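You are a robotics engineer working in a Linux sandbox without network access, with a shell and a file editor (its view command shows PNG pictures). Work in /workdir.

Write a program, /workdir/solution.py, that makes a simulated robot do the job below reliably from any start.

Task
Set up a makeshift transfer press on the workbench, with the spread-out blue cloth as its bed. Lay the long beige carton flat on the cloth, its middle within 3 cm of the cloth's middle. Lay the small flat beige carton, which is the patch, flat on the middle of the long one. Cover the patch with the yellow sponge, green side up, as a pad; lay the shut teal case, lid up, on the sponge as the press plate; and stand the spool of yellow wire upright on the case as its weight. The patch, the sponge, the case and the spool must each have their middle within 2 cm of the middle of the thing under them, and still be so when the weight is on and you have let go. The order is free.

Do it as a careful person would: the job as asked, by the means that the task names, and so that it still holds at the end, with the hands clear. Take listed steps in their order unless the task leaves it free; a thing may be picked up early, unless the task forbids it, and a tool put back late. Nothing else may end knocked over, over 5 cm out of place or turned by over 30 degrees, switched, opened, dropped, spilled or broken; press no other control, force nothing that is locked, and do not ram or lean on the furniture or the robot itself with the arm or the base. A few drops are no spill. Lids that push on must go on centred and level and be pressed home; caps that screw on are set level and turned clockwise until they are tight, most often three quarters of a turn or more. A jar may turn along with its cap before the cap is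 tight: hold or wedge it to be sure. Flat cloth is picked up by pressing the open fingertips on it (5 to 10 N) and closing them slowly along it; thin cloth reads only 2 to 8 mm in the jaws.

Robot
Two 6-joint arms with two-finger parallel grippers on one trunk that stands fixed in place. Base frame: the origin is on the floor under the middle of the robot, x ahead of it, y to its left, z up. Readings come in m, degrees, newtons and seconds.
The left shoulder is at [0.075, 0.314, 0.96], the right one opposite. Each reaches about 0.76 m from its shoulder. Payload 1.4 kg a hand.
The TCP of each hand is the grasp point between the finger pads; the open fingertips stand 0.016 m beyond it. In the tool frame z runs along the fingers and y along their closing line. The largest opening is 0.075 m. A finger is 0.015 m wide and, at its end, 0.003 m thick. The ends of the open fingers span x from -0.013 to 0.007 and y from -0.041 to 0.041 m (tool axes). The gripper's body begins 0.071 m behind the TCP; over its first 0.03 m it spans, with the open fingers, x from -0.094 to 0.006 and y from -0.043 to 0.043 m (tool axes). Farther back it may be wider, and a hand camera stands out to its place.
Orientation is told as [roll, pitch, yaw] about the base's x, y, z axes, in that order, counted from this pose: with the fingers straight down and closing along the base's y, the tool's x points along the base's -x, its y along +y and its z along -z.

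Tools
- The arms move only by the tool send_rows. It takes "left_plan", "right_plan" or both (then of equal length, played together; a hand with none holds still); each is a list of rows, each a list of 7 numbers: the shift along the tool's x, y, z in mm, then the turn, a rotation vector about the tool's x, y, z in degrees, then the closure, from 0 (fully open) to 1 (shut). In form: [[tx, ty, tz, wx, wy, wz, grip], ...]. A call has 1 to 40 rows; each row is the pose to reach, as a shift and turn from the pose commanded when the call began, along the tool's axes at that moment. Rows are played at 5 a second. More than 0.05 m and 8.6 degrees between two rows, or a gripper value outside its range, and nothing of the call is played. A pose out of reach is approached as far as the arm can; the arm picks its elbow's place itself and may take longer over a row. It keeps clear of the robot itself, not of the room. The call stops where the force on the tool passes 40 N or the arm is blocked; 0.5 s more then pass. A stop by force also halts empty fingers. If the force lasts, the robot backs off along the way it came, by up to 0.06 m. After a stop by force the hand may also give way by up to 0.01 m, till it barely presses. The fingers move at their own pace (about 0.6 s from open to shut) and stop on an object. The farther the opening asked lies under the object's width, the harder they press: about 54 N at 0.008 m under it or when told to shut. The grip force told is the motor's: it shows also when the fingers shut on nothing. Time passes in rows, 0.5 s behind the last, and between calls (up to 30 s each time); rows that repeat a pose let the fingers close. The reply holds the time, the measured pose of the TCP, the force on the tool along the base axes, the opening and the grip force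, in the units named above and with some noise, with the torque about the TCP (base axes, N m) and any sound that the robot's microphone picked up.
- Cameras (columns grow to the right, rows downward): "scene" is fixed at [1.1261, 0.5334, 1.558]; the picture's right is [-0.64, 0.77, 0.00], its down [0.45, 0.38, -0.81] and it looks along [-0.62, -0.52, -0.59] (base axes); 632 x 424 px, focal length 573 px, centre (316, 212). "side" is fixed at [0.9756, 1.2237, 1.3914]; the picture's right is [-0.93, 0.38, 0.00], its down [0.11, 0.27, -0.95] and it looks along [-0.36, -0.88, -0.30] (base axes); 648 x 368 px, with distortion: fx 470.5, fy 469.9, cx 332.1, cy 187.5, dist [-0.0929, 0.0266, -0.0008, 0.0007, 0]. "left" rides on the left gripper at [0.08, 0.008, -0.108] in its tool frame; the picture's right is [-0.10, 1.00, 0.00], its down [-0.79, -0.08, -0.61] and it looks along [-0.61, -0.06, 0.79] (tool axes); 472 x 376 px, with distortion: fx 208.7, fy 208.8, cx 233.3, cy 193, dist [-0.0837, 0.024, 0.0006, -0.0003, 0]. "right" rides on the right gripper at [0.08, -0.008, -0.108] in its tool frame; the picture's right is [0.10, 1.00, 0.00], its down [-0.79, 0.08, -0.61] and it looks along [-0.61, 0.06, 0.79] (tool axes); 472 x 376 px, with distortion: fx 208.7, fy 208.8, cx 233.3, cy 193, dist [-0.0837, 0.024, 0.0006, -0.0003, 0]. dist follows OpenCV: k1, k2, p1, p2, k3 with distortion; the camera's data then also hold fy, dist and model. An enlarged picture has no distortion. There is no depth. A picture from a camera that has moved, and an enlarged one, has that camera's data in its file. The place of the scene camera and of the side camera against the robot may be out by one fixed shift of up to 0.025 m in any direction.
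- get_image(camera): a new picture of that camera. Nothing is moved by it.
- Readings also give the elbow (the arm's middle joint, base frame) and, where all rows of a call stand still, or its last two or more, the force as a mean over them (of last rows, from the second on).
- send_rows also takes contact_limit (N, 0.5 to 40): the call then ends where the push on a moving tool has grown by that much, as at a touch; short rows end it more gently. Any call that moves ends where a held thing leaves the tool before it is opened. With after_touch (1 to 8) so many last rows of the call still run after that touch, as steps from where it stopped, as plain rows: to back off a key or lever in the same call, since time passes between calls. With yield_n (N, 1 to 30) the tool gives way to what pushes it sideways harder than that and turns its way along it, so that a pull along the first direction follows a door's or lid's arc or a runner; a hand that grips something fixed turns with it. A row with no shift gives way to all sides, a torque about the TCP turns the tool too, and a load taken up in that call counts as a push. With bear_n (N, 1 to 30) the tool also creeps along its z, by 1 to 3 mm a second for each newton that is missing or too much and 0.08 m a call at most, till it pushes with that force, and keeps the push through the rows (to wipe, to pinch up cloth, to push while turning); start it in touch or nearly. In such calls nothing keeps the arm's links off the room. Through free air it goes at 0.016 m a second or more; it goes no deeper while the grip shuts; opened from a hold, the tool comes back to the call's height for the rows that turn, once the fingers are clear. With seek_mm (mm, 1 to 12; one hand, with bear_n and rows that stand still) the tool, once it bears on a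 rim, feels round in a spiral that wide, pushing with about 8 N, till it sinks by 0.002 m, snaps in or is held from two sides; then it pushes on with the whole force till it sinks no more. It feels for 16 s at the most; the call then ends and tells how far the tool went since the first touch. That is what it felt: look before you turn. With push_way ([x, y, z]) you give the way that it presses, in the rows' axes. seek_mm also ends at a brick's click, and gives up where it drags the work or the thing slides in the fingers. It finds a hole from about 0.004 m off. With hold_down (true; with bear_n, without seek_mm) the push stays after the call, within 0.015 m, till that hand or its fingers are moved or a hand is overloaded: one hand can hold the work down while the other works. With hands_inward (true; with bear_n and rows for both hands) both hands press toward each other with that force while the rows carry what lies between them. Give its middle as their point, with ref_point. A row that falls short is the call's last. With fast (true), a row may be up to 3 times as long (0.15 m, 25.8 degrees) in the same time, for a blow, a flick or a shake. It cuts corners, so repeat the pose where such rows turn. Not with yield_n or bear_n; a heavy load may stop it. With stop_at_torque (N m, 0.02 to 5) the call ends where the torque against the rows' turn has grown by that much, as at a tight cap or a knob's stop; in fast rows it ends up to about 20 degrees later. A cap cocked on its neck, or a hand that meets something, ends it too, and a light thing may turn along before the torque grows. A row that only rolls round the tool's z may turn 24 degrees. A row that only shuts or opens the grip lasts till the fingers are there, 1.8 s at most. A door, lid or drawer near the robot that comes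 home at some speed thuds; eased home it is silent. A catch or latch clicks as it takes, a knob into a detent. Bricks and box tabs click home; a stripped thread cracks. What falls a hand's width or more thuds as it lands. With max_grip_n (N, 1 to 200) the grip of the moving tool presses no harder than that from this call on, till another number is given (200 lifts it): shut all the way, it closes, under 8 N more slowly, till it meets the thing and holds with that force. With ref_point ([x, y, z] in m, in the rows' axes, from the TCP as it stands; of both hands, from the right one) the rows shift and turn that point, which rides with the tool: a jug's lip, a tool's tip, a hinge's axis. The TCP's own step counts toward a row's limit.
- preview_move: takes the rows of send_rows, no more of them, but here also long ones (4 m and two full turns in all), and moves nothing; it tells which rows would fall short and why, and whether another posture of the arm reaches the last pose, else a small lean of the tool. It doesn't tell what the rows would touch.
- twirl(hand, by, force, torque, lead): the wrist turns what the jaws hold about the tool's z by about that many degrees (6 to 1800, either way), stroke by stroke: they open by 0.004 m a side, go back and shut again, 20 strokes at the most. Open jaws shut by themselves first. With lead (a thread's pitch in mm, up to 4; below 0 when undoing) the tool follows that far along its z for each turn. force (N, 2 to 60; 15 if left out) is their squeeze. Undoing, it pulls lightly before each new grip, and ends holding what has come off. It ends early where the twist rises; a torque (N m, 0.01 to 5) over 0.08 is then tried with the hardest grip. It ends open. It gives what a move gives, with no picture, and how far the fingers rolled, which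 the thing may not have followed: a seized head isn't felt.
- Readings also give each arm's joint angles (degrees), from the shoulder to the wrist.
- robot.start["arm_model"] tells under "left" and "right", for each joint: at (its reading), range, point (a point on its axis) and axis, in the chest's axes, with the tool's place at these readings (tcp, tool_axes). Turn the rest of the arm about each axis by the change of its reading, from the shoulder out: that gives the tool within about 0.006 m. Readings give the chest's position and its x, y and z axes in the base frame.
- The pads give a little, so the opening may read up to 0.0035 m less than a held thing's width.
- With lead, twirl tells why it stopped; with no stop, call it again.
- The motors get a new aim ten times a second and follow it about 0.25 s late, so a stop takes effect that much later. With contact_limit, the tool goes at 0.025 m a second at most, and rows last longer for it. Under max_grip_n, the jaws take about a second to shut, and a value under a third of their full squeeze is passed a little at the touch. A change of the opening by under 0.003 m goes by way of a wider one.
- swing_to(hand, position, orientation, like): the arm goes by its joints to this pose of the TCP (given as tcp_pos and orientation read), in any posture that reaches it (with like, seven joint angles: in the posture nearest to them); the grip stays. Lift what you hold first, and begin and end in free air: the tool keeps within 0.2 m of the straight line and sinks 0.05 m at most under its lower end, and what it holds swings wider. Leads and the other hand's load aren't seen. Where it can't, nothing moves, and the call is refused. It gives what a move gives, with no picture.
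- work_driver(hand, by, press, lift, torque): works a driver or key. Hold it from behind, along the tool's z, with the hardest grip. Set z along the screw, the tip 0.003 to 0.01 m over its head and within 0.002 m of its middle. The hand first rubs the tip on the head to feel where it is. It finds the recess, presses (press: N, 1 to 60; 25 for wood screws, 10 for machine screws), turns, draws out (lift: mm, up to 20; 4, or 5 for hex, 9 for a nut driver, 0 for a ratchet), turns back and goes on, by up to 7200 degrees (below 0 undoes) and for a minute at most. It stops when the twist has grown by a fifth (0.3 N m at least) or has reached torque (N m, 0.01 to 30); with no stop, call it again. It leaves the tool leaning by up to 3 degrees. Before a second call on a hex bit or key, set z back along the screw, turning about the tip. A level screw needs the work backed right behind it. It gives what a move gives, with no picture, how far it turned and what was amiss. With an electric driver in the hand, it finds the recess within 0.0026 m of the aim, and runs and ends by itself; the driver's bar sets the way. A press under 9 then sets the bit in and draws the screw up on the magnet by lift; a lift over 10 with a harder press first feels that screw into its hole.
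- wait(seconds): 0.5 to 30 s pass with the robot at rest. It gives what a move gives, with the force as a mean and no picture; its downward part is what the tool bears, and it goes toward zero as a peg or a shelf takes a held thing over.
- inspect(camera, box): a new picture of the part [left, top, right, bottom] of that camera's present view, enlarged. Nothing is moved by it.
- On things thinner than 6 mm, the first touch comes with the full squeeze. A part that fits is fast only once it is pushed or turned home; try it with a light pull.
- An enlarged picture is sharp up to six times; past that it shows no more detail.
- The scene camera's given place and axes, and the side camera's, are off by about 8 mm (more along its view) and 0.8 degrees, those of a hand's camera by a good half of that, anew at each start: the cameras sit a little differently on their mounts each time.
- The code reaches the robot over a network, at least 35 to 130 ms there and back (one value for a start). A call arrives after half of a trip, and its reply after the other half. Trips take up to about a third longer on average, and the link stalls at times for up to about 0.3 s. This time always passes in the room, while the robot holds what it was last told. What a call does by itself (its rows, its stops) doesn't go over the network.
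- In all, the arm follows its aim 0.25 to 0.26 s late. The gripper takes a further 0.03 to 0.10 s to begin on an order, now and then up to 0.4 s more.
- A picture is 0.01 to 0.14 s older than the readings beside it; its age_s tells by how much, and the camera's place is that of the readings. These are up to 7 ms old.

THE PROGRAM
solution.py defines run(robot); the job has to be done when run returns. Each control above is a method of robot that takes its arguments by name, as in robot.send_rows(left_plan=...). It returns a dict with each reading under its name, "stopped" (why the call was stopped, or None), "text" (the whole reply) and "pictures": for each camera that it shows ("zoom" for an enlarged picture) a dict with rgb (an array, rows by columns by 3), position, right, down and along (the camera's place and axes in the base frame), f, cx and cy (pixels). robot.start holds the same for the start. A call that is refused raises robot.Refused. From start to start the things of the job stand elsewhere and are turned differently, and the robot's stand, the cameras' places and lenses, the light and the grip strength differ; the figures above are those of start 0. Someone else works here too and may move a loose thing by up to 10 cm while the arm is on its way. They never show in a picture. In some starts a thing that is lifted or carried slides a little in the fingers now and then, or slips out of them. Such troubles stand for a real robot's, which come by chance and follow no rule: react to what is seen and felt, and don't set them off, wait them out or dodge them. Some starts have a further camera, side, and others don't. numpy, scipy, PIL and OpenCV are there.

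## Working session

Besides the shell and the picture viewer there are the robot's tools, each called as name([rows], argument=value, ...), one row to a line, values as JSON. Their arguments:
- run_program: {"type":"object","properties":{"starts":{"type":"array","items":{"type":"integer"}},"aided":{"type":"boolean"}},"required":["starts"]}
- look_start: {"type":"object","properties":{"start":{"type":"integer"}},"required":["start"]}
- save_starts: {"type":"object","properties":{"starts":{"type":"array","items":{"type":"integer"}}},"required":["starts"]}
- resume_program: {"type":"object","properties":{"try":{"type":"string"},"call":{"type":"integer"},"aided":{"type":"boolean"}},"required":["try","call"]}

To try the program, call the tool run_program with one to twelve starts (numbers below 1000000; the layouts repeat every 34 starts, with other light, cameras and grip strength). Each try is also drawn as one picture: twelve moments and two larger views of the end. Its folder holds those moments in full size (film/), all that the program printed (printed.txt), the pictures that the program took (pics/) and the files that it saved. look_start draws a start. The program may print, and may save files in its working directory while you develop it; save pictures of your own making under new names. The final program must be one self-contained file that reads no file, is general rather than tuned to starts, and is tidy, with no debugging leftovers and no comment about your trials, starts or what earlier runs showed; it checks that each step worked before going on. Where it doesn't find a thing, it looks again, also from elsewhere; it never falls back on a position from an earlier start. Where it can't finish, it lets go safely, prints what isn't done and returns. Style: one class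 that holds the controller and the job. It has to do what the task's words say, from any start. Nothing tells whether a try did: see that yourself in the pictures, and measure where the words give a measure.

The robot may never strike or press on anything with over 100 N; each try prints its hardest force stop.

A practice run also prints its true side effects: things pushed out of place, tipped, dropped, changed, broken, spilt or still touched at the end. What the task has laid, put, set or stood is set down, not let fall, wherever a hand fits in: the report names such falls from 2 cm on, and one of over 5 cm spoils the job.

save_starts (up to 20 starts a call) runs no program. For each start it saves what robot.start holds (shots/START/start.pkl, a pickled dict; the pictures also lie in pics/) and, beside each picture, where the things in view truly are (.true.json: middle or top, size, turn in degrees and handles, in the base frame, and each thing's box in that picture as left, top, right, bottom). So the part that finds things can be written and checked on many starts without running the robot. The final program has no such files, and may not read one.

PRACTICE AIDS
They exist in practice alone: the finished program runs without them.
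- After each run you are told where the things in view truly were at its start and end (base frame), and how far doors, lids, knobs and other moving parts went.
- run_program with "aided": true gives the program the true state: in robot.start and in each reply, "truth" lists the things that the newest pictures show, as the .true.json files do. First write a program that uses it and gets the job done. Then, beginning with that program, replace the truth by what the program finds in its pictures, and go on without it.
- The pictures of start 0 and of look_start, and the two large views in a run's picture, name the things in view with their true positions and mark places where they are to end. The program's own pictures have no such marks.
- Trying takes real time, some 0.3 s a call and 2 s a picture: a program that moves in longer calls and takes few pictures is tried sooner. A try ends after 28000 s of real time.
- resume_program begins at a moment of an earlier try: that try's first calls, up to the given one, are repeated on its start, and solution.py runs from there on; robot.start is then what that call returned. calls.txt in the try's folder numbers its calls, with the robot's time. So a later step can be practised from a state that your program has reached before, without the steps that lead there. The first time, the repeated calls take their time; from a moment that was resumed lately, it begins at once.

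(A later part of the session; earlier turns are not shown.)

run_program(starts=[14,25,5], aided=true)

```text
start 14: the program ran to its end; ended at 289 s after 220 calls; force stops 0; side effects: none; picture: runs/014_start14/film.png
truly, at the start (base frame, m): test leads carton middle [0.769, 0.167, 0.908], turned 90.0 degrees; microfibre cloth middle [0.474, -0.069, 0.903], its own corners [[0.654, -0.224, 0.903], [0.627, 0.099, 0.904], [0.305, 0.079, 0.903], [0.331, -0.243, 0.905]], 100% lying open; bits carton middle [0.519, 0.129, 0.906], turned -43.0 degrees; sponge middle [0.381, -0.292, 0.916]; teal bit case middle [0.414, 0.155, 0.908], turned 90.0 degrees; small yellow wire spool middle [0.679, -0.322, 0.92], turned 134.0 degrees; bit case lid middle [0.414, 0.155, 0.921], turned 90.0 degrees
truly, at the end (base frame, m): test leads carton middle [0.769, 0.167, 0.908], turned 90.0 degrees; microfibre cloth middle [0.474, -0.069, 0.903], its own corners [[0.654, -0.224, 0.903], [0.627, 0.099, 0.904], [0.305, 0.079, 0.903], [0.331, -0.243, 0.905]], 100% lying open; bits carton middle [0.519, 0.129, 0.906], turned -43.0 degrees; sponge middle [0.381, -0.292, 0.916]; teal bit case middle [0.414, 0.155, 0.908], turned 90.0 degrees; small yellow wire spool middle [0.679, -0.322, 0.92], turned 134.0 degrees; bit case lid middle [0.414, 0.155, 0.921], turned 90.0 degrees
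truly, parts that move: right steel bench drawer slides from 0 (shut) to 415 (open) mm: 0 at the start, 0 to 0 on the way, 0 at the end

start 25: the program ran to its end; ended at 276 s after 220 calls; force stops 0; side effects: none; picture: runs/014_start25/film.png
truly, at the start (base frame, m): test leads carton middle [0.656, 0.169, 0.908], turned 90.0 degrees; microfibre cloth middle [0.474, -0.069, 0.903], its own corners [[0.654, -0.224, 0.903], [0.627, 0.099, 0.904], [0.305, 0.079, 0.903], [0.331, -0.243, 0.905]], 100% lying open; bits carton middle [0.489, 0.167, 0.906], turned -11.0 degrees; sponge middle [0.462, -0.352, 0.916]; teal bit case middle [0.399, 0.155, 0.908], turned 90.0 degrees; small yellow wire spool middle [0.633, -0.36, 0.92], turned -45.0 degrees; bit case lid middle [0.399, 0.155, 0.921], turned 90.0 degrees
truly, at the end (base frame, m): test leads carton middle [0.656, 0.169, 0.908], turned 90.0 degrees; microfibre cloth middle [0.474, -0.069, 0.903], its own corners [[0.654, -0.224, 0.903], [0.627, 0.099, 0.904], [0.305, 0.079, 0.903], [0.331, -0.243, 0.905]], 100% lying open; bits carton middle [0.489, 0.167, 0.906], turned -11.0 degrees; sponge middle [0.462, -0.352, 0.916]; teal bit case middle [0.399, 0.155, 0.908], turned 90.0 degrees; small yellow wire spool middle [0.633, -0.36, 0.92], turned -45.0 degrees; bit case lid middle [0.399, 0.155, 0.921], turned 90.0 degrees
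truly, parts that move: right steel bench drawer slides from 0 (shut) to 415 (open) mm: 0 at the start, 0 to 0 on the way, 0 at the end

start 5: the program ran to its end; ended at 285 s after 220 calls; force stops 0; side effects: none; picture: runs/014_start5/film.png
truly, at the start (base frame, m): test leads carton middle [0.83, 0.187, 0.908], turned 90.0 degrees; microfibre cloth middle [0.574, -0.069, 0.903], its own corners [[0.754, -0.224, 0.903], [0.727, 0.099, 0.904], [0.405, 0.079, 0.903], [0.431, -0.243, 0.905]], 100% lying open; bits carton middle [0.646, 0.122, 0.906], turned -90.0 degrees; sponge middle [0.559, -0.344, 0.916]; teal bit case middle [0.572, 0.155, 0.908], turned 90.0 degrees; small yellow wire spool middle [0.75, -0.33, 0.92], turned 97.0 degrees; bit case lid middle [0.572, 0.155, 0.921], turned 90.0 degrees
truly, at the end (base frame, m): test leads carton middle [0.83, 0.187, 0.908], turned 90.0 degrees; microfibre cloth middle [0.574, -0.069, 0.903], its own corners [[0.754, -0.224, 0.903], [0.727, 0.099, 0.904], [0.405, 0.079, 0.903], [0.431, -0.243, 0.905]], 100% lying open; bits carton middle [0.646, 0.122, 0.906], turned -90.0 degrees; sponge middle [0.559, -0.344, 0.916]; teal bit case middle [0.572, 0.155, 0.908], turned 90.0 degrees; small yellow wire spool middle [0.75, -0.33, 0.92], turned 97.0 degrees; bit case lid middle [0.572, 0.155, 0.921], turned 90.0 degrees
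truly, parts that move: right steel bench drawer slides from 0 (shut) to 415 (open) mm: 0 at the start, 0 to 0 on the way, 0 at the end
```

```bash
cd /workdir/dev; ls; wc -l src/*.py; cat build.sh; cat src/a_geom.py src/b_things.py
```

```text
base.py
build.sh
col.py
col2.py
e1.py
e2.py
e3.py
e4.py
e5.py
e6.py
ed.py
hooks.py
j6.py
kp.py
lay.py
m0.png
m10.png
m20.png
m30.png
main.py
mont.py
occ.py
pnp1.py
redo.py
show.py
src
summ.py
t1.py
t2.py
t3.py
t4.py
t5.py
t6.py
tint.py
top.py
tp.py
tv.py
v.png
v2.png
vis0.py
x1.py
x2.py
x3.py
x4.py
   85 src/a_geom.py
   91 src/b_things.py
  152 src/c_vision.py
  121 src/d_plan.py
  131 src/e_move.py
  218 src/f_look.py
   77 src/g_job.py
  875 total
#!/bin/bash
cd /workdir/dev; cat src/[a-g]_*.py > main.py
if [ "$1" = final ]; then cp main.py ../solution.py; else cat main.py hooks.py $1 > ../solution.py; fi
python -m py_compile ../solution.py
"""Stack a makeshift transfer press on the blue cloth: long carton, patch, sponge, case, spool.

The scene camera tells roughly where things lie.  Every grasp and every setting-down is then
steered by the camera on the hand, by fitting the things' known shapes to its pictures.
Poses are 4 x 4 matrices in metres; a thing's pose is that of the middle of its underside.
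"""
from itertools import product
from types import SimpleNamespace

import cv2
import numpy as np
from scipy.spatial import ConvexHull
from scipy.spatial.transform import Rotation

UP = np.array([0.0, 0.0, 1.0])
FINGERS_DOWN = np.diag([-1.0, 1.0, -1.0])


def frame(position=(0, 0, 0), axes=np.eye(3)):
    """Pose (or array of poses) from position and axes."""
    position, axes = np.asarray(position, float), np.asarray(axes, float)
    pose = np.zeros(np.broadcast_shapes(position.shape[:-1], axes.shape[:-2]) + (4, 4))
    pose[..., :3, :3], pose[..., :3, 3], pose[..., 3, 3] = axes, position, 1
    return pose


def turn(axis, degrees):
    """Rotation matrix (or array of them) about the x, y or z axis."""
    vectors = np.radians(np.asarray(degrees, float))[..., None] * np.eye(3)["xyz".index(axis)]
    return Rotation.from_rotvec(vectors.reshape(-1, 3)).as_matrix().reshape(vectors.shape + (3,))


def carry(pose, points):
    """Points given in a pose's own frame, told in the frame around it."""
    return points @ np.swapaxes(pose[..., :3, :3], -1, -2) + pose[..., None, :3, 3]


def nudge(pose, shift, twist=(0, 0, 0), pivot=None):
    """The pose turned by a rotation vector about the pivot (else about itself), then shifted."""
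    axes = Rotation.from_rotvec(twist).as_matrix()
    pivot = pose[..., :3, 3] if pivot is None else pivot
    return frame((pose[..., :3, 3] - pivot) @ axes.T + pivot + shift, axes @ pose[..., :3, :3])


def unit(vectors):
    return vectors / (np.linalg.norm(vectors, axis=-1, keepdims=True) + 1e-12)


def heading(vector):
    return np.degrees(np.arctan2(vector[..., 1], vector[..., 0]))


def wrap(degrees, period=360):
    return (degrees + period / 2) % period - period / 2


def ramp(value, zero, one):
    return np.clip((value - zero) / (one - zero), 0, 1)


def slab(length, width, levels, corner=0.0):
    """Corner points of a block with rounded upright edges; each level is a height and an inset."""
    angles = np.radians(np.arange(7.5, 360, 15))
    circle = np.stack([np.cos(angles), np.sin(angles)], 1)
    core = np.sign(circle) * [length / 2 - corner, width / 2 - corner]
    return np.array([(x, y, height) for height, inset in levels
                     for x, y in np.unique(core + (corner - inset) * circle, axis=0)])


def solid(points, colour=None):
    """A convex part: its bounding planes, and points along its edges with the faces that meet there."""
    hull = ConvexHull(points)
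    samples = []
    for face, other in product(range(len(hull.simplices)), range(3)):
        beside = hull.neighbors[face, other]
        normals = hull.equations[[face, beside], :3]
        if face < beside and normals[0] @ normals[1] < 0.9999:
            start, end = points[np.delete(hull.simplices[face], other)]
            count = int(np.ceil(np.linalg.norm(end - start) / 0.004))
            samples += [(start + (end - start) * (k + 0.5) / count, unit(end - start), *normals)
                        for k in range(count)]
    spots, along, first, second = np.swapaxes(samples, 0, 1)
    return SimpleNamespace(colour=colour, corners=points, planes=np.unique(hull.equations.round(7), axis=0),
                           spots=spots, along=along, first=first, second=second)


BENCH = 0.900
CLOTH_TOP = BENCH + 0.006
LONG, PATCH, SPONGE, CASE, SPOOL = LAYERS = ("long carton", "patch", "sponge", "case", "spool")
SIZE = {LONG: (0.168, 0.049, 0.016), PATCH: (0.042, 0.030, 0.012), SPONGE: (0.096, 0.066, 0.032),
        CASE: (0.070, 0.050, 0.026), SPOOL: (0.056, 0.056, 0.040)}
PARTS = {
    LONG: [solid(slab(0.168, 0.049, [(0, 0), (0.0158, 0.0003)]), "shaded beige"),
           solid(slab(0.168, 0.049, [(0.0157, 0), (0.016, 0)]), "beige")],
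    PATCH: [solid(slab(0.042, 0.030, [(0, 0), (0.0118, 0.0003)]), "shaded beige"),
            solid(slab(0.042, 0.030, [(0.0117, 0), (0.012, 0)]), "beige")],
    SPONGE: [solid(slab(0.0958, 0.0654, [(0, 0.0023), (0.0023, 0), (0.029, 0)], 0.009), "yellow"),
             solid(slab(0.096, 0.0656, [(0.0258, 0), (0.030, 0), (0.032, 0.002)], 0.009), "green")],
    CASE: [solid(slab(0.070, 0.050, [(0, 0), (0.026, 0)]), "teal")],
    SPOOL: [solid(slab(0.051, 0.051, [(0.003, 0), (0.039, 0)], 0.0255), "yellow"),
            solid(slab(0.056, 0.056, [(0.038, 0), (0.040, 0)], 0.028), "white")],
}
# Ranges of log(red / green) and log(blue / green), counted from the colour of the bench's wood:
# (none below, full from, full up to, none above).
COLOURS = {
    "blue": ((-0.85, -0.65, -0.30, -0.15), (0.30, 0.50, 2.0, 3.0)),
    "teal": ((-5.0, -4.0, -0.70, -0.35), (0.00, 0.12, 0.55, 0.70)),
    "green": ((-1.10, -0.90, -0.36, -0.15), (-0.70, -0.50, 0.02, 0.14)),
    "yellow": ((-0.45, -0.25, 0.20, 0.32), (-5.0, -4.0, -0.40, -0.15)),
    "beige": ((-0.14, -0.07, 0.10, 0.20), (0.03, 0.12, 0.24, 0.36)),
    "shaded beige": ((-0.32, -0.20, 0.08, 0.16), (-0.01, 0.07, 0.50, 0.62)),
    "wood": ((-0.15, -0.08, 0.12, 0.20), (-0.25, -0.15, 0.04, 0.11)),
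    "white": ((-0.27, -0.19, -0.02, 0.06), (0.05, 0.14, 0.28, 0.38)),
}
CLOTH_TINT = np.array([-0.52, 0.75, -0.70])

# How each thing is taken: places along it, sides (0: across its width, 90: across its length), how far
# the jaws may be askew (degrees), heights of the fingertips over its underside, and the squeeze (N).
GRASPS = {
    LONG: ((0, -0.015, -0.03, -0.045, -0.058, -0.066, -0.072), (0,), (0, 5, 10), (0.003, 0.007), 30),
    PATCH: ((0, -0.006), (0, 90), (0, 8, 16, 24), (0.0025,), 15),
    SPONGE: ((0, -0.01, -0.02, -0.03), (0,), (0, 4, 8), (0.008, 0.014), 6),
    CASE: ((0, -0.008, -0.016), (0,), (0, 5, 10), (0.004,), 20),
    SPOOL: ((0, -0.005, -0.010), range(0, 180, 10), (0,), (0.016, 0.022, 0.028), 20),
}

HANDS = ("left", "right")
ARM_BASE = {"left": np.array([0.06, 0.3, 0.96]), "right": np.array([0.06, -0.3, 0.96])}
SHOULDER, UPPER_ARM, FOREARM, FOREARM_BEND, WRIST_LINK = 0.02, 0.264, 0.2523, 13.8, 0.074
WRIST = np.array([-0.044, 0, -0.1664])
FULL_STRETCH = 0.5155
JOINT_PLAY = np.array([0.2, 0.7, 0.65, 0.5, 1.1, 0.35])  # degrees by which friction keeps each joint behind
OPENING = 0.075
PAD = np.array([0.001, 0, 0.009])  # the part of the fingers that holds a flat thing
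# Balls (x, y, z, radius) that fill the open fingers, and the rest of the hand with its camera.
FINGER_BALLS = np.array([(x, side * y, z, radius) for side in (-1, 1) for x, y, z, radius in
                         [(0.001, 0.039, 0.011, 0.005), (-0.004, 0.041, -0.004, 0.007), (-0.015, 0.045, -0.03, 0.011)]])
HAND_BALLS = np.array([(-0.004, -0.035, -0.081, 0.011), (-0.004, 0, -0.081, 0.011), (-0.004, 0.035, -0.081, 0.011),
                       (-0.084, -0.035, -0.081, 0.011), (-0.084, 0.035, -0.081, 0.011), (-0.044, 0, -0.12, 0.036),
                       (*WRIST, 0.045), (0.02, 0, -0.125, 0.008), (0.05, 0, -0.12, 0.008),
                       (0.084, -0.008, -0.115, 0.015), (0.084, 0.008, -0.115, 0.015)])

TIP = np.array([0.0063, 0.039, 0.016])  # the corner of an open fingertip that the hand's camera sees
# What the hand's camera sees of a finger whose pad lies at y = 0, and of the gripper's body.
FINGER_SHAPE = np.array([(0.008, -0.0005, 0.017), (-0.002, -0.0005, 0.017), (0.008, 0.005, 0.017),
                         (-0.002, 0.005, 0.017), (-0.012, -0.0005, -0.062), (-0.062, -0.0005, -0.062),
                         (-0.012, 0.040, -0.062), (-0.062, 0.040, -0.062)])
FINGERS = {side: solid(FINGER_SHAPE * [1, side, 1]) for side in (-1, 1)}
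GRIPPER_BODY = solid(np.array(list(product((-0.095, 0.004), (-0.07, 0.07), (-0.11, -0.06)))))


class Setback(Exception):
    """A step did not go as planned; the job looks again and goes on from there."""


class TransferPress:
    """The controller and the job."""

    def __init__(self, robot):
        self.robot = robot
        self.readings = robot.start
        self.casts = {}  # per camera: its colour cast
        self.scene_pose = None  # the scene camera's pose, corrected by the sizes of the things
        self.mount_errors = {}  # per hand: by how much its camera really sits elsewhere
        self.errors = {hand: (np.zeros(3), np.eye(3)) for hand in HANDS}  # true tool pose against the read one
        self.aims = {}  # per hand: the pose last commanded
        self.headings = {hand: np.zeros(6) for hand in HANDS}  # per joint: the way it was last driven
        self.grips = {hand: 0.0 for hand in HANDS}
        self.held = {}  # per hand: the name of the thing in it, and its pose in the tool's frame
        self.places = {}  # per thing that is not in a hand: its pose
        self.stack = []  # the layers that lie as they should, from below
        self.cloth = self.middle = None
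        self.homes = {hand: heading(self.read_pose(hand)[:3, 3] - ARM_BASE[hand]) for hand in HANDS}
        self.wholes = {camera: self.view_of(camera, picture) for camera, picture in robot.start["pictures"].items()}
        self.mounts = {hand: np.linalg.inv(self.read_pose(hand)) @ self.wholes[hand].pose for hand in HANDS}
```

```bash
cd /workdir/dev; cat src/c_vision.py src/d_plan.py
```

```text
    # ------------------------------------------------------------------ pictures

    def view_of(self, camera, picture):
        """An undistorted, white-balanced picture with the pose of its camera."""
        rgb, focal, centre = picture["rgb"], picture["f"], np.array([picture["cx"], picture["cy"]])
        if "dist" in picture:
            lens = np.array([[focal, 0, centre[0]], [0, picture["fy"], centre[1]], [0, 0, 1]])
            ideal = np.array([[focal, 0, centre[0]], [0, focal, centre[1]], [0, 0, 1]])
            rgb = cv2.undistort(rgb, lens, np.array(picture["dist"]), None, ideal)
        rgb = rgb.astype(np.float32)
        red, green, blue = cv2.split(np.log(cv2.GaussianBlur(rgb, (0, 0), 0.7) + 4))
        tint = cv2.merge([red - green, blue - green, green])
        cloth = (tint[..., 1] > 0.3) & (abs(tint[..., 0] + 0.425) < 0.225) & (green > 3.7)
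        if camera not in self.casts and cloth.sum() > 1500:
            self.casts[camera] = np.median(tint[cloth], axis=0) - CLOTH_TINT
        tint -= self.casts.get(camera, (0.22, -0.28, 5.1))
        likeness = {colour: np.minimum(np.interp(tint[..., 0], reds, (0, 1, 1, 0)),
                                       np.interp(tint[..., 1], blues, (0, 1, 1, 0))).astype(np.float32)
                    for colour, (reds, blues) in COLOURS.items()}
        likeness["beige"] *= ramp(tint[..., 2], -1.6, -0.9)
        likeness["shaded beige"] = np.maximum(likeness["shaded beige"], likeness["wood"] * ramp(tint[..., 2], -0.7, -1))
        likeness["shaded beige"] *= np.interp(tint[..., 2], (-2.3, -1.9, -0.7, -0.4), (0, 1, 1, 0.6))
        likeness["white"] *= ramp(tint[..., 2], -0.9, -0.5)
        axes = Rotation.from_matrix(np.array([picture["right"], picture["down"], picture["along"]]).T)
        return SimpleNamespace(rgb=rgb, tint=tint, likeness=likeness, focal=focal, centre=centre - 0.5,
                               pose=frame(picture["position"], axes.as_matrix()))

    @staticmethod
    def project(view, points):
        """Pixels and depths of points."""
        local = (points - view.pose[:3, 3]) @ view.pose[:3, :3]
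        depth = np.maximum(local[..., 2], 1e-3)
        return view.centre + view.focal * local[..., :2] / depth[..., None], depth

    @staticmethod
    def unproject(view, pixels, height):
        """Where the rays through the pixels meet a level plane; rays that miss it end far away."""
        rays = np.c_[(pixels - view.centre) / view.focal, np.ones(len(pixels))] @ view.pose[:3, :3].T
        return view.pose[:3, 3] + rays * (height - view.pose[2, 3]) / np.minimum(rays[:, 2:], -1e-3)

    @staticmethod
    def sample(image, pixels):
        """Values of an image between its pixels; zero outside it."""
        grid = np.clip(pixels, -9, 9999).astype(np.float32).reshape(len(pixels), -1, 2)
        return cv2.remap(image, grid, None, cv2.INTER_LINEAR).reshape(pixels.shape[:-1] + image.shape[2:])

    @staticmethod
    def hidden(eye, points, part, pose):
        """Which points a part hides from the eye."""
        inverse = np.linalg.inv(pose)
        eye, points = carry(inverse, eye[None])[0], carry(inverse, points)
        rate = (points - eye) @ part.planes[:, :3].T + 1e-12
        meet = -(part.planes[:, :3] @ eye + part.planes[:, 3]) / rate
        enter = np.where(rate < 0, meet, 0).max(1)
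        return enter < np.minimum(np.where(rate > 0, meet, np.inf).min(1),
                                  1 - 0.0002 / np.linalg.norm(points - eye, axis=1))

    def edges(self, view, name, pose, screens=()):
        """Stretches of outline of a thing's parts, as far as they are in sight: their points, their outward
        ways, the colour within, and the colour beyond if that belongs to the same thing."""
        eye, size = view.pose[:3, 3], np.array(view.rgb.shape[1::-1])
        for part, other in zip(PARTS[name], PARTS[name][::-1]):
            points, axes = carry(pose, part.spots), pose[:3, :3].T
            rays = unit(points - eye)
            pixels, depth = self.project(view, points)
            keep = np.sum(rays * (part.first @ axes), 1) * np.sum(rays * (part.second @ axes), 1) < 0
            keep &= (depth > 0.02) & np.all((pixels > 5) & (pixels < size - 6), 1)
            for screen, place in [*screens, (other, pose)]:
                if screen is not part:
                    keep[keep] = ~self.hidden(eye, points[keep], screen, place)
            outward = unit(np.cross(part.along @ axes, rays))
            outward *= np.where(np.sum(outward * ((part.first + part.second) @ axes), 1) < 0, -1, 1)[:, None]
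            seam = self.hidden(eye, 2 * (points + 0.0005 * outward) - eye, other, pose)
            for chosen, beyond in ((keep & ~seam, None), (keep & seam, other.colour)):
                if chosen.any():
                    yield SimpleNamespace(points=points[chosen], outward=outward[chosen],
                                          within=part.colour, beyond=beyond)

    def find_edges(self, view, edge, reach):
        """Search across an expected edge.  Gives per point its normal in the picture, the offset (pixels) of
        what was found, and its strength."""
        pixels, depth = self.project(view, edge.points)
        normal = unit(self.project(view, edge.points + 1e-4 * edge.outward)[0] - pixels)
        reach = np.clip(reach * view.focal / depth, 1.5, 24)[:, None]
        steps = np.arange(-np.ceil(reach.max()) - 4, np.ceil(reach.max()) + 5)
        grid = (pixels[:, None, None] + steps[:, None, None] * normal[:, None, None]
                + np.array([-1.2, 0, 1.2])[:, None] * (normal[:, None, None, ::-1] * [1, -1]))
        rgb, tint, within, beyond = (self.sample(image, grid).mean(2) for image in (
            view.rgb, view.tint, view.likeness[edge.within], view.likeness[edge.beyond or edge.within]))
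        contrast = np.linalg.norm((tint[:, 2:] - tint[:, :-2]) * [1, 1, 0.5], axis=2)
        peak = (contrast[:, 3:-3] >= contrast[:, 2:-4]) & (contrast[:, 3:-3] >= contrast[:, 4:-2])
        inner, outer = np.maximum(within[:, 1:-7], within[:, 2:-6]), np.minimum(beyond[:, 6:-2], beyond[:, 7:-1])
        fits = (0.15 + 0.85 * inner) * (outer if edge.beyond else 1 - 0.5 * outer)
        strength = peak * ramp(contrast[:, 3:-3], 0.02, 0.14) * fits * (abs(steps[4:-4]) <= reach + 0.5)
        best = np.argmax(strength * np.exp(-0.5 * (steps[4:-4] / reach) ** 2), 1)
        rows = np.arange(len(pixels))
        change = np.diff(rgb[rows[:, None], best[:, None] + np.arange(2, 7)], axis=1)
        weight = np.maximum(np.sum(change * change.sum(1, keepdims=True), 2), 0) + 1e-6
        offset = steps[4:-4][best] + weight @ [-1.5, -0.5, 0.5, 1.5] / weight.sum(1)
        return normal, offset, strength[rows, best]

    def fit(self, view, poses, spreads, camera_spread, pivot, screens=(), reach=0.006):
        """Move the things and the camera until the things' edges lie on the picture's.

        A spread tells how far a pose may be off: three shifts (m), then three turns (rad).  The
        view's pose is changed in place.  Gives the new poses, and the share of each thing's
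        outline that was found.
        """
        names, start = list(poses), view.pose
        prior = 1 / (np.concatenate([camera_spread, *(spreads[name] for name in names)]) + 1e-6) ** 2
        state, moved, found = np.zeros(len(prior)), dict(poses), {}
        for span in np.geomspace(reach, 0.001, 8):
            information, pull = np.diag(prior), -prior * state
            for k, name in enumerate(names, 1):
                others = [(part, moved[other]) for other in names if other != name for part in PARTS[other]]
                hits = []
                for edge in self.edges(view, name, moved[name], [*screens, *others]):
                    points = edge.points
                    normal, offset, strength = self.find_edges(view, edge, span)
                    pixels, depth = self.project(view, points)
                    slope = np.c_[normal, -np.sum(normal * (pixels - view.centre), 1) / view.focal]
                    slope = slope @ view.pose[:3, :3].T
                    pixel = depth / view.focal
                    miss, noise = offset * pixel, np.hypot(0.0004, 0.4 * pixel)
                    rates = np.zeros((len(points), len(state)))
                    rates[:, :6] = -np.c_[slope, np.cross(points - pivot - state[:3], slope)]
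                    rates[:, 6 * k:6 * k + 6] = np.c_[slope, np.cross(points - moved[name][:3, 3], slope)]
                    weight = 0.3 * strength / noise ** 2 / (1 + (miss / np.hypot(noise, span / 3)) ** 2)
                    information += rates.T @ (rates * weight[:, None])
                    pull += rates.T @ (weight * miss)
                    hit = ramp(strength, 0.1, 0.4) * (abs(miss) < 2.5 * noise)
                    hits += list(hit[hit > 0] if edge.beyond else hit)
                found[name] = np.sum(hits) / max(len(hits), 12)
            state += np.linalg.solve(information, pull)
            view.pose = nudge(start, state[:3], state[3:6], pivot)
            moved = {name: nudge(poses[name], state[6 * k:6 * k + 3], state[6 * k + 3:6 * k + 6])
                     for k, name in enumerate(names, 1)}
        return moved, found

    def match(self, view, poses, shifts, screens=()):
        """How well the things' colours fill their outlines, for each of many trial shifts (0 to 1)."""
        total, count = np.zeros(len(shifts)), 0
        for name, pose in poses.items():
            others = [(part, poses[other]) for other in poses if other != name for part in PARTS[other]]
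            for edge in self.edges(view, name, pose, [*screens, *others]):
                rim, step = edge.points[::2] + shifts[:, None], 0.003 * edge.outward[::2]
                image = cv2.merge([view.likeness[edge.within], view.tint[..., 2]])
                inner, outer = (self.sample(image, self.project(view, rim + side * step)[0]) for side in (-1, 1))
                contrast = np.maximum(1 - outer[..., 0], 0.8 * ramp(abs(inner - outer)[..., 1], 0.1, 0.5))
                total += np.sum(inner[..., 0] * (0.15 + 0.85 * contrast), 1)
                count += len(step)
        return total / max(count, 12)
    # ------------------------------------------------------------------ reach and room

    @staticmethod
    def joints_for(hand, poses):
        """Joint angles (degrees) that give tool poses as read, and the distance from shoulder to wrist link."""
        fingers, across = poses[..., :3, 2], poses[..., :3, 0]
        wrist = poses[..., :3, :3] @ WRIST + poses[..., :3, 3] - ARM_BASE[hand]
        outward = unit(wrist * [1, 1, 0])
        pitch = np.arctan2(np.sum(fingers * outward, -1), fingers[..., 2]) % (2 * np.pi)
        out = np.sum(wrist * outward, -1) - SHOULDER - WRIST_LINK * np.sin(pitch)
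        up = wrist[..., 2] - WRIST_LINK * np.cos(pitch)
        stretch = np.hypot(out, up)
        bend = np.arccos(np.clip((stretch ** 2 - UPPER_ARM ** 2 - FOREARM ** 2) / (2 * UPPER_ARM * FOREARM), -1, 1))
        lean = np.arctan2(out, up) - np.arctan2(FOREARM * np.sin(bend), UPPER_ARM + FOREARM * np.cos(bend))
        elbow = bend + np.radians(FOREARM_BEND)
        swing = np.arcsin(np.sum(fingers * np.cross(UP, outward), -1))
        unrolled = np.cos(pitch)[..., None] * outward - np.sin(pitch)[..., None] * UP
        roll = np.arctan2(np.sum(across * np.cross(fingers, unrolled), -1), np.sum(across * unrolled, -1))
        angles = np.stack([np.radians(heading(wrist)), lean, elbow, pitch - lean - elbow, swing, roll], -1)
        return np.degrees(angles), stretch

    @staticmethod
    def pose_for(hand, joints):
        """The tool pose that these joint angles give."""
        azimuth, lean, elbow, flex, swing, roll = joints
        links = [(90, SHOULDER), (lean, UPPER_ARM), (lean + elbow - FOREARM_BEND, FOREARM),
                 (lean + elbow + flex, WRIST_LINK)]
        wrist = ARM_BASE[hand] + turn("z", azimuth) @ sum(turn("y", angle) @ UP * length for angle, length in links)
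        axes = turn("z", azimuth) @ turn("y", lean + elbow + flex) @ turn("x", -swing) @ turn("z", roll)
        return frame(wrist - axes @ WRIST, axes)

    def as_read(self, hand, poses):
        """What the readings will be when the tool truly has these poses."""
        shift, twist = self.errors[hand]
        return frame(poses[..., :3, 3] - shift, poses[..., :3, :3] @ twist.T)

    def as_true(self, hand, pose):
        """Where the tool truly is when it is read at this pose."""
        shift, twist = self.errors[hand]
        return frame(pose[:3, 3] + shift, pose[:3, :3] @ twist)

    def slack(self, hand, poses):
        """How far (m) true tool poses lie inside the arm's reach; the wrist's limits count as reach."""
        joints, stretch = self.joints_for(hand, self.as_read(hand, poses))
        wrist_room = np.min([86, 86, 116] - abs(joints[..., 3:]), -1)
        return np.minimum(np.minimum(FULL_STRETCH - stretch, stretch - 0.18), 0.002 * wrist_room)

    @staticmethod
    def distance(poses, balls, name, place):
        """Least distance between a thing and balls that ride on the poses."""
        length, width, height = SIZE[name]
        corner = width / 2 if name == SPOOL else 0
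        local = carry(np.linalg.inv(place) @ poses, balls[:, :3])
        flat = abs(local[..., :2]) - [length / 2 - corner, width / 2 - corner]
        beside = np.maximum(np.linalg.norm(np.maximum(flat, 0), axis=-1) - corner, 0)
        return np.min(np.hypot(beside, np.maximum(local[..., 2] - height, 0)) - balls[:, 3], -1)

    def room(self, hand, poses, floor, others):
        """For tool poses at a thing lying at height `floor`: cost of their tightness (infinite where they
        cannot be had), and per other thing whether it is in the way."""
        slack = self.slack(hand, poses)
        lowest = np.min(carry(poses, HAND_BALLS[:, :3])[..., 2] - HAND_BALLS[:, 3], -1) - CLOTH_TOP
        cost = 2 * ramp(slack, 0.025, 0) ** 2 + 2 * ramp(lowest, 0.018, -0.005) ** 2
        cost[(slack < 0) | (lowest < -0.005)] = np.inf
        blocked = {}
        for name, place in others.items():
            gap = self.distance(poses, HAND_BALLS, name, place)
            if place[2, 3] + SIZE[name][2] > floor + 0.005:
                gap = np.minimum(gap, self.distance(poses, FINGER_BALLS, name, place) + 0.003)
            cost += 2 * ramp(gap, 0.025, 0.005) ** 2
            blocked[name] = gap < 0.006
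        return cost, blocked

    def grasps(self, name, place):
        """Ways to take a thing: the tool's poses in the thing's frame, and what speaks against each."""
        spots, sides, skews, heights, _ = GRASPS[name]
        skews = sorted({sign * skew for skew in skews for sign in (-1, 1)})
        spot, side, end, skew, height, tilt = np.array(list(product(
            spots, sides, (0, 180), skews, heights, (0, 10, 20, 26, 32, 38, 42, 46, 49, 52, 55, 57, 59, 61, 63)))).T
        axes = turn("z", side + end + skew) @ turn("y", -tilt) @ FINGERS_DOWN
        position = turn("z", side + end)[:, :, 0] * spot[:, None] - axes @ PAD
        on_cloth = 0.0015 * (place[2, 3] > BENCH + 0.003)
        position[:, 2] = height + on_cloth + 0.016 * np.cos(np.radians(tilt)) + 0.007 * np.sin(np.radians(tilt))
        cost = (((tilt - 34) / 25) ** 2 + (skew / max(skews[-1], 1)) ** 2 + 150 * (height - heights[0])
                + 2 * (spot / min(spots)) ** 2 + 0.2 * (side * (name == PATCH) > 0))
        return frame(position, axes), cost

    def settings(self, hand, held, goal, others):
        """For each way of holding a thing (its poses in the tool's frame): the best tool pose for setting it
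        down level at the goal, and its cost."""
        level = np.linalg.inv(held)[:, None]
        veer = np.array([0, -10, 10, -20, 20, -32, 32, -45, 45])
        facing = heading(np.cross(level[..., :3, 1], UP))
        poses = frame(goal, turn("z", heading(goal - ARM_BASE[hand]) + veer - facing)) @ level
        cost, blocked = self.room(hand, poses, goal[2], others)
        cost += (veer / 40) ** 2 + np.where(sum(blocked.values()), np.inf, 0)
        best, rows = cost.argmin(1), np.arange(len(held))
        return poses[rows, best], cost[rows, best]

    def plan(self, name, goal, places, hands=HANDS):
        """The best way to take a thing for the goal: hand, tool pose, the things in the way, and whether
        the same grasp also serves to set it down there.  None if no hand reaches it."""
        others = {other: place for other, place in places.items() if other != name}
        local, base_cost = self.grasps(name, places[name])
        best = None
        for hand in hands:
            reached = np.flatnonzero(self.slack(hand, places[name] @ local) > 0)
            poses = places[name] @ local[reached]
            cost, blocked = self.room(hand, poses, places[name][2, 3], others)
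            cost += base_cost[reached] + (self.joints_for(hand, poses)[0][:, 5] / 60) ** 2 + 4 * sum(blocked.values())
            short = [k for k in np.argsort(cost)[:200] if np.isfinite(cost[k])]
            if short:
                onward = self.settings(hand, np.linalg.inv(local[reached[short]]), goal, others)[1]
                total = cost[short] + np.minimum(onward, 7)
                k = short[total.argmin()]
                if best is None or total.min() < best.cost:
                    best = SimpleNamespace(hand=hand, pose=poses[k], cost=total.min(), onward=onward[total.argmin()],
                                           direct=onward[total.argmin()] < 7,
                                           blockers=[other for other in blocked if blocked[other][k]])
        return best
```

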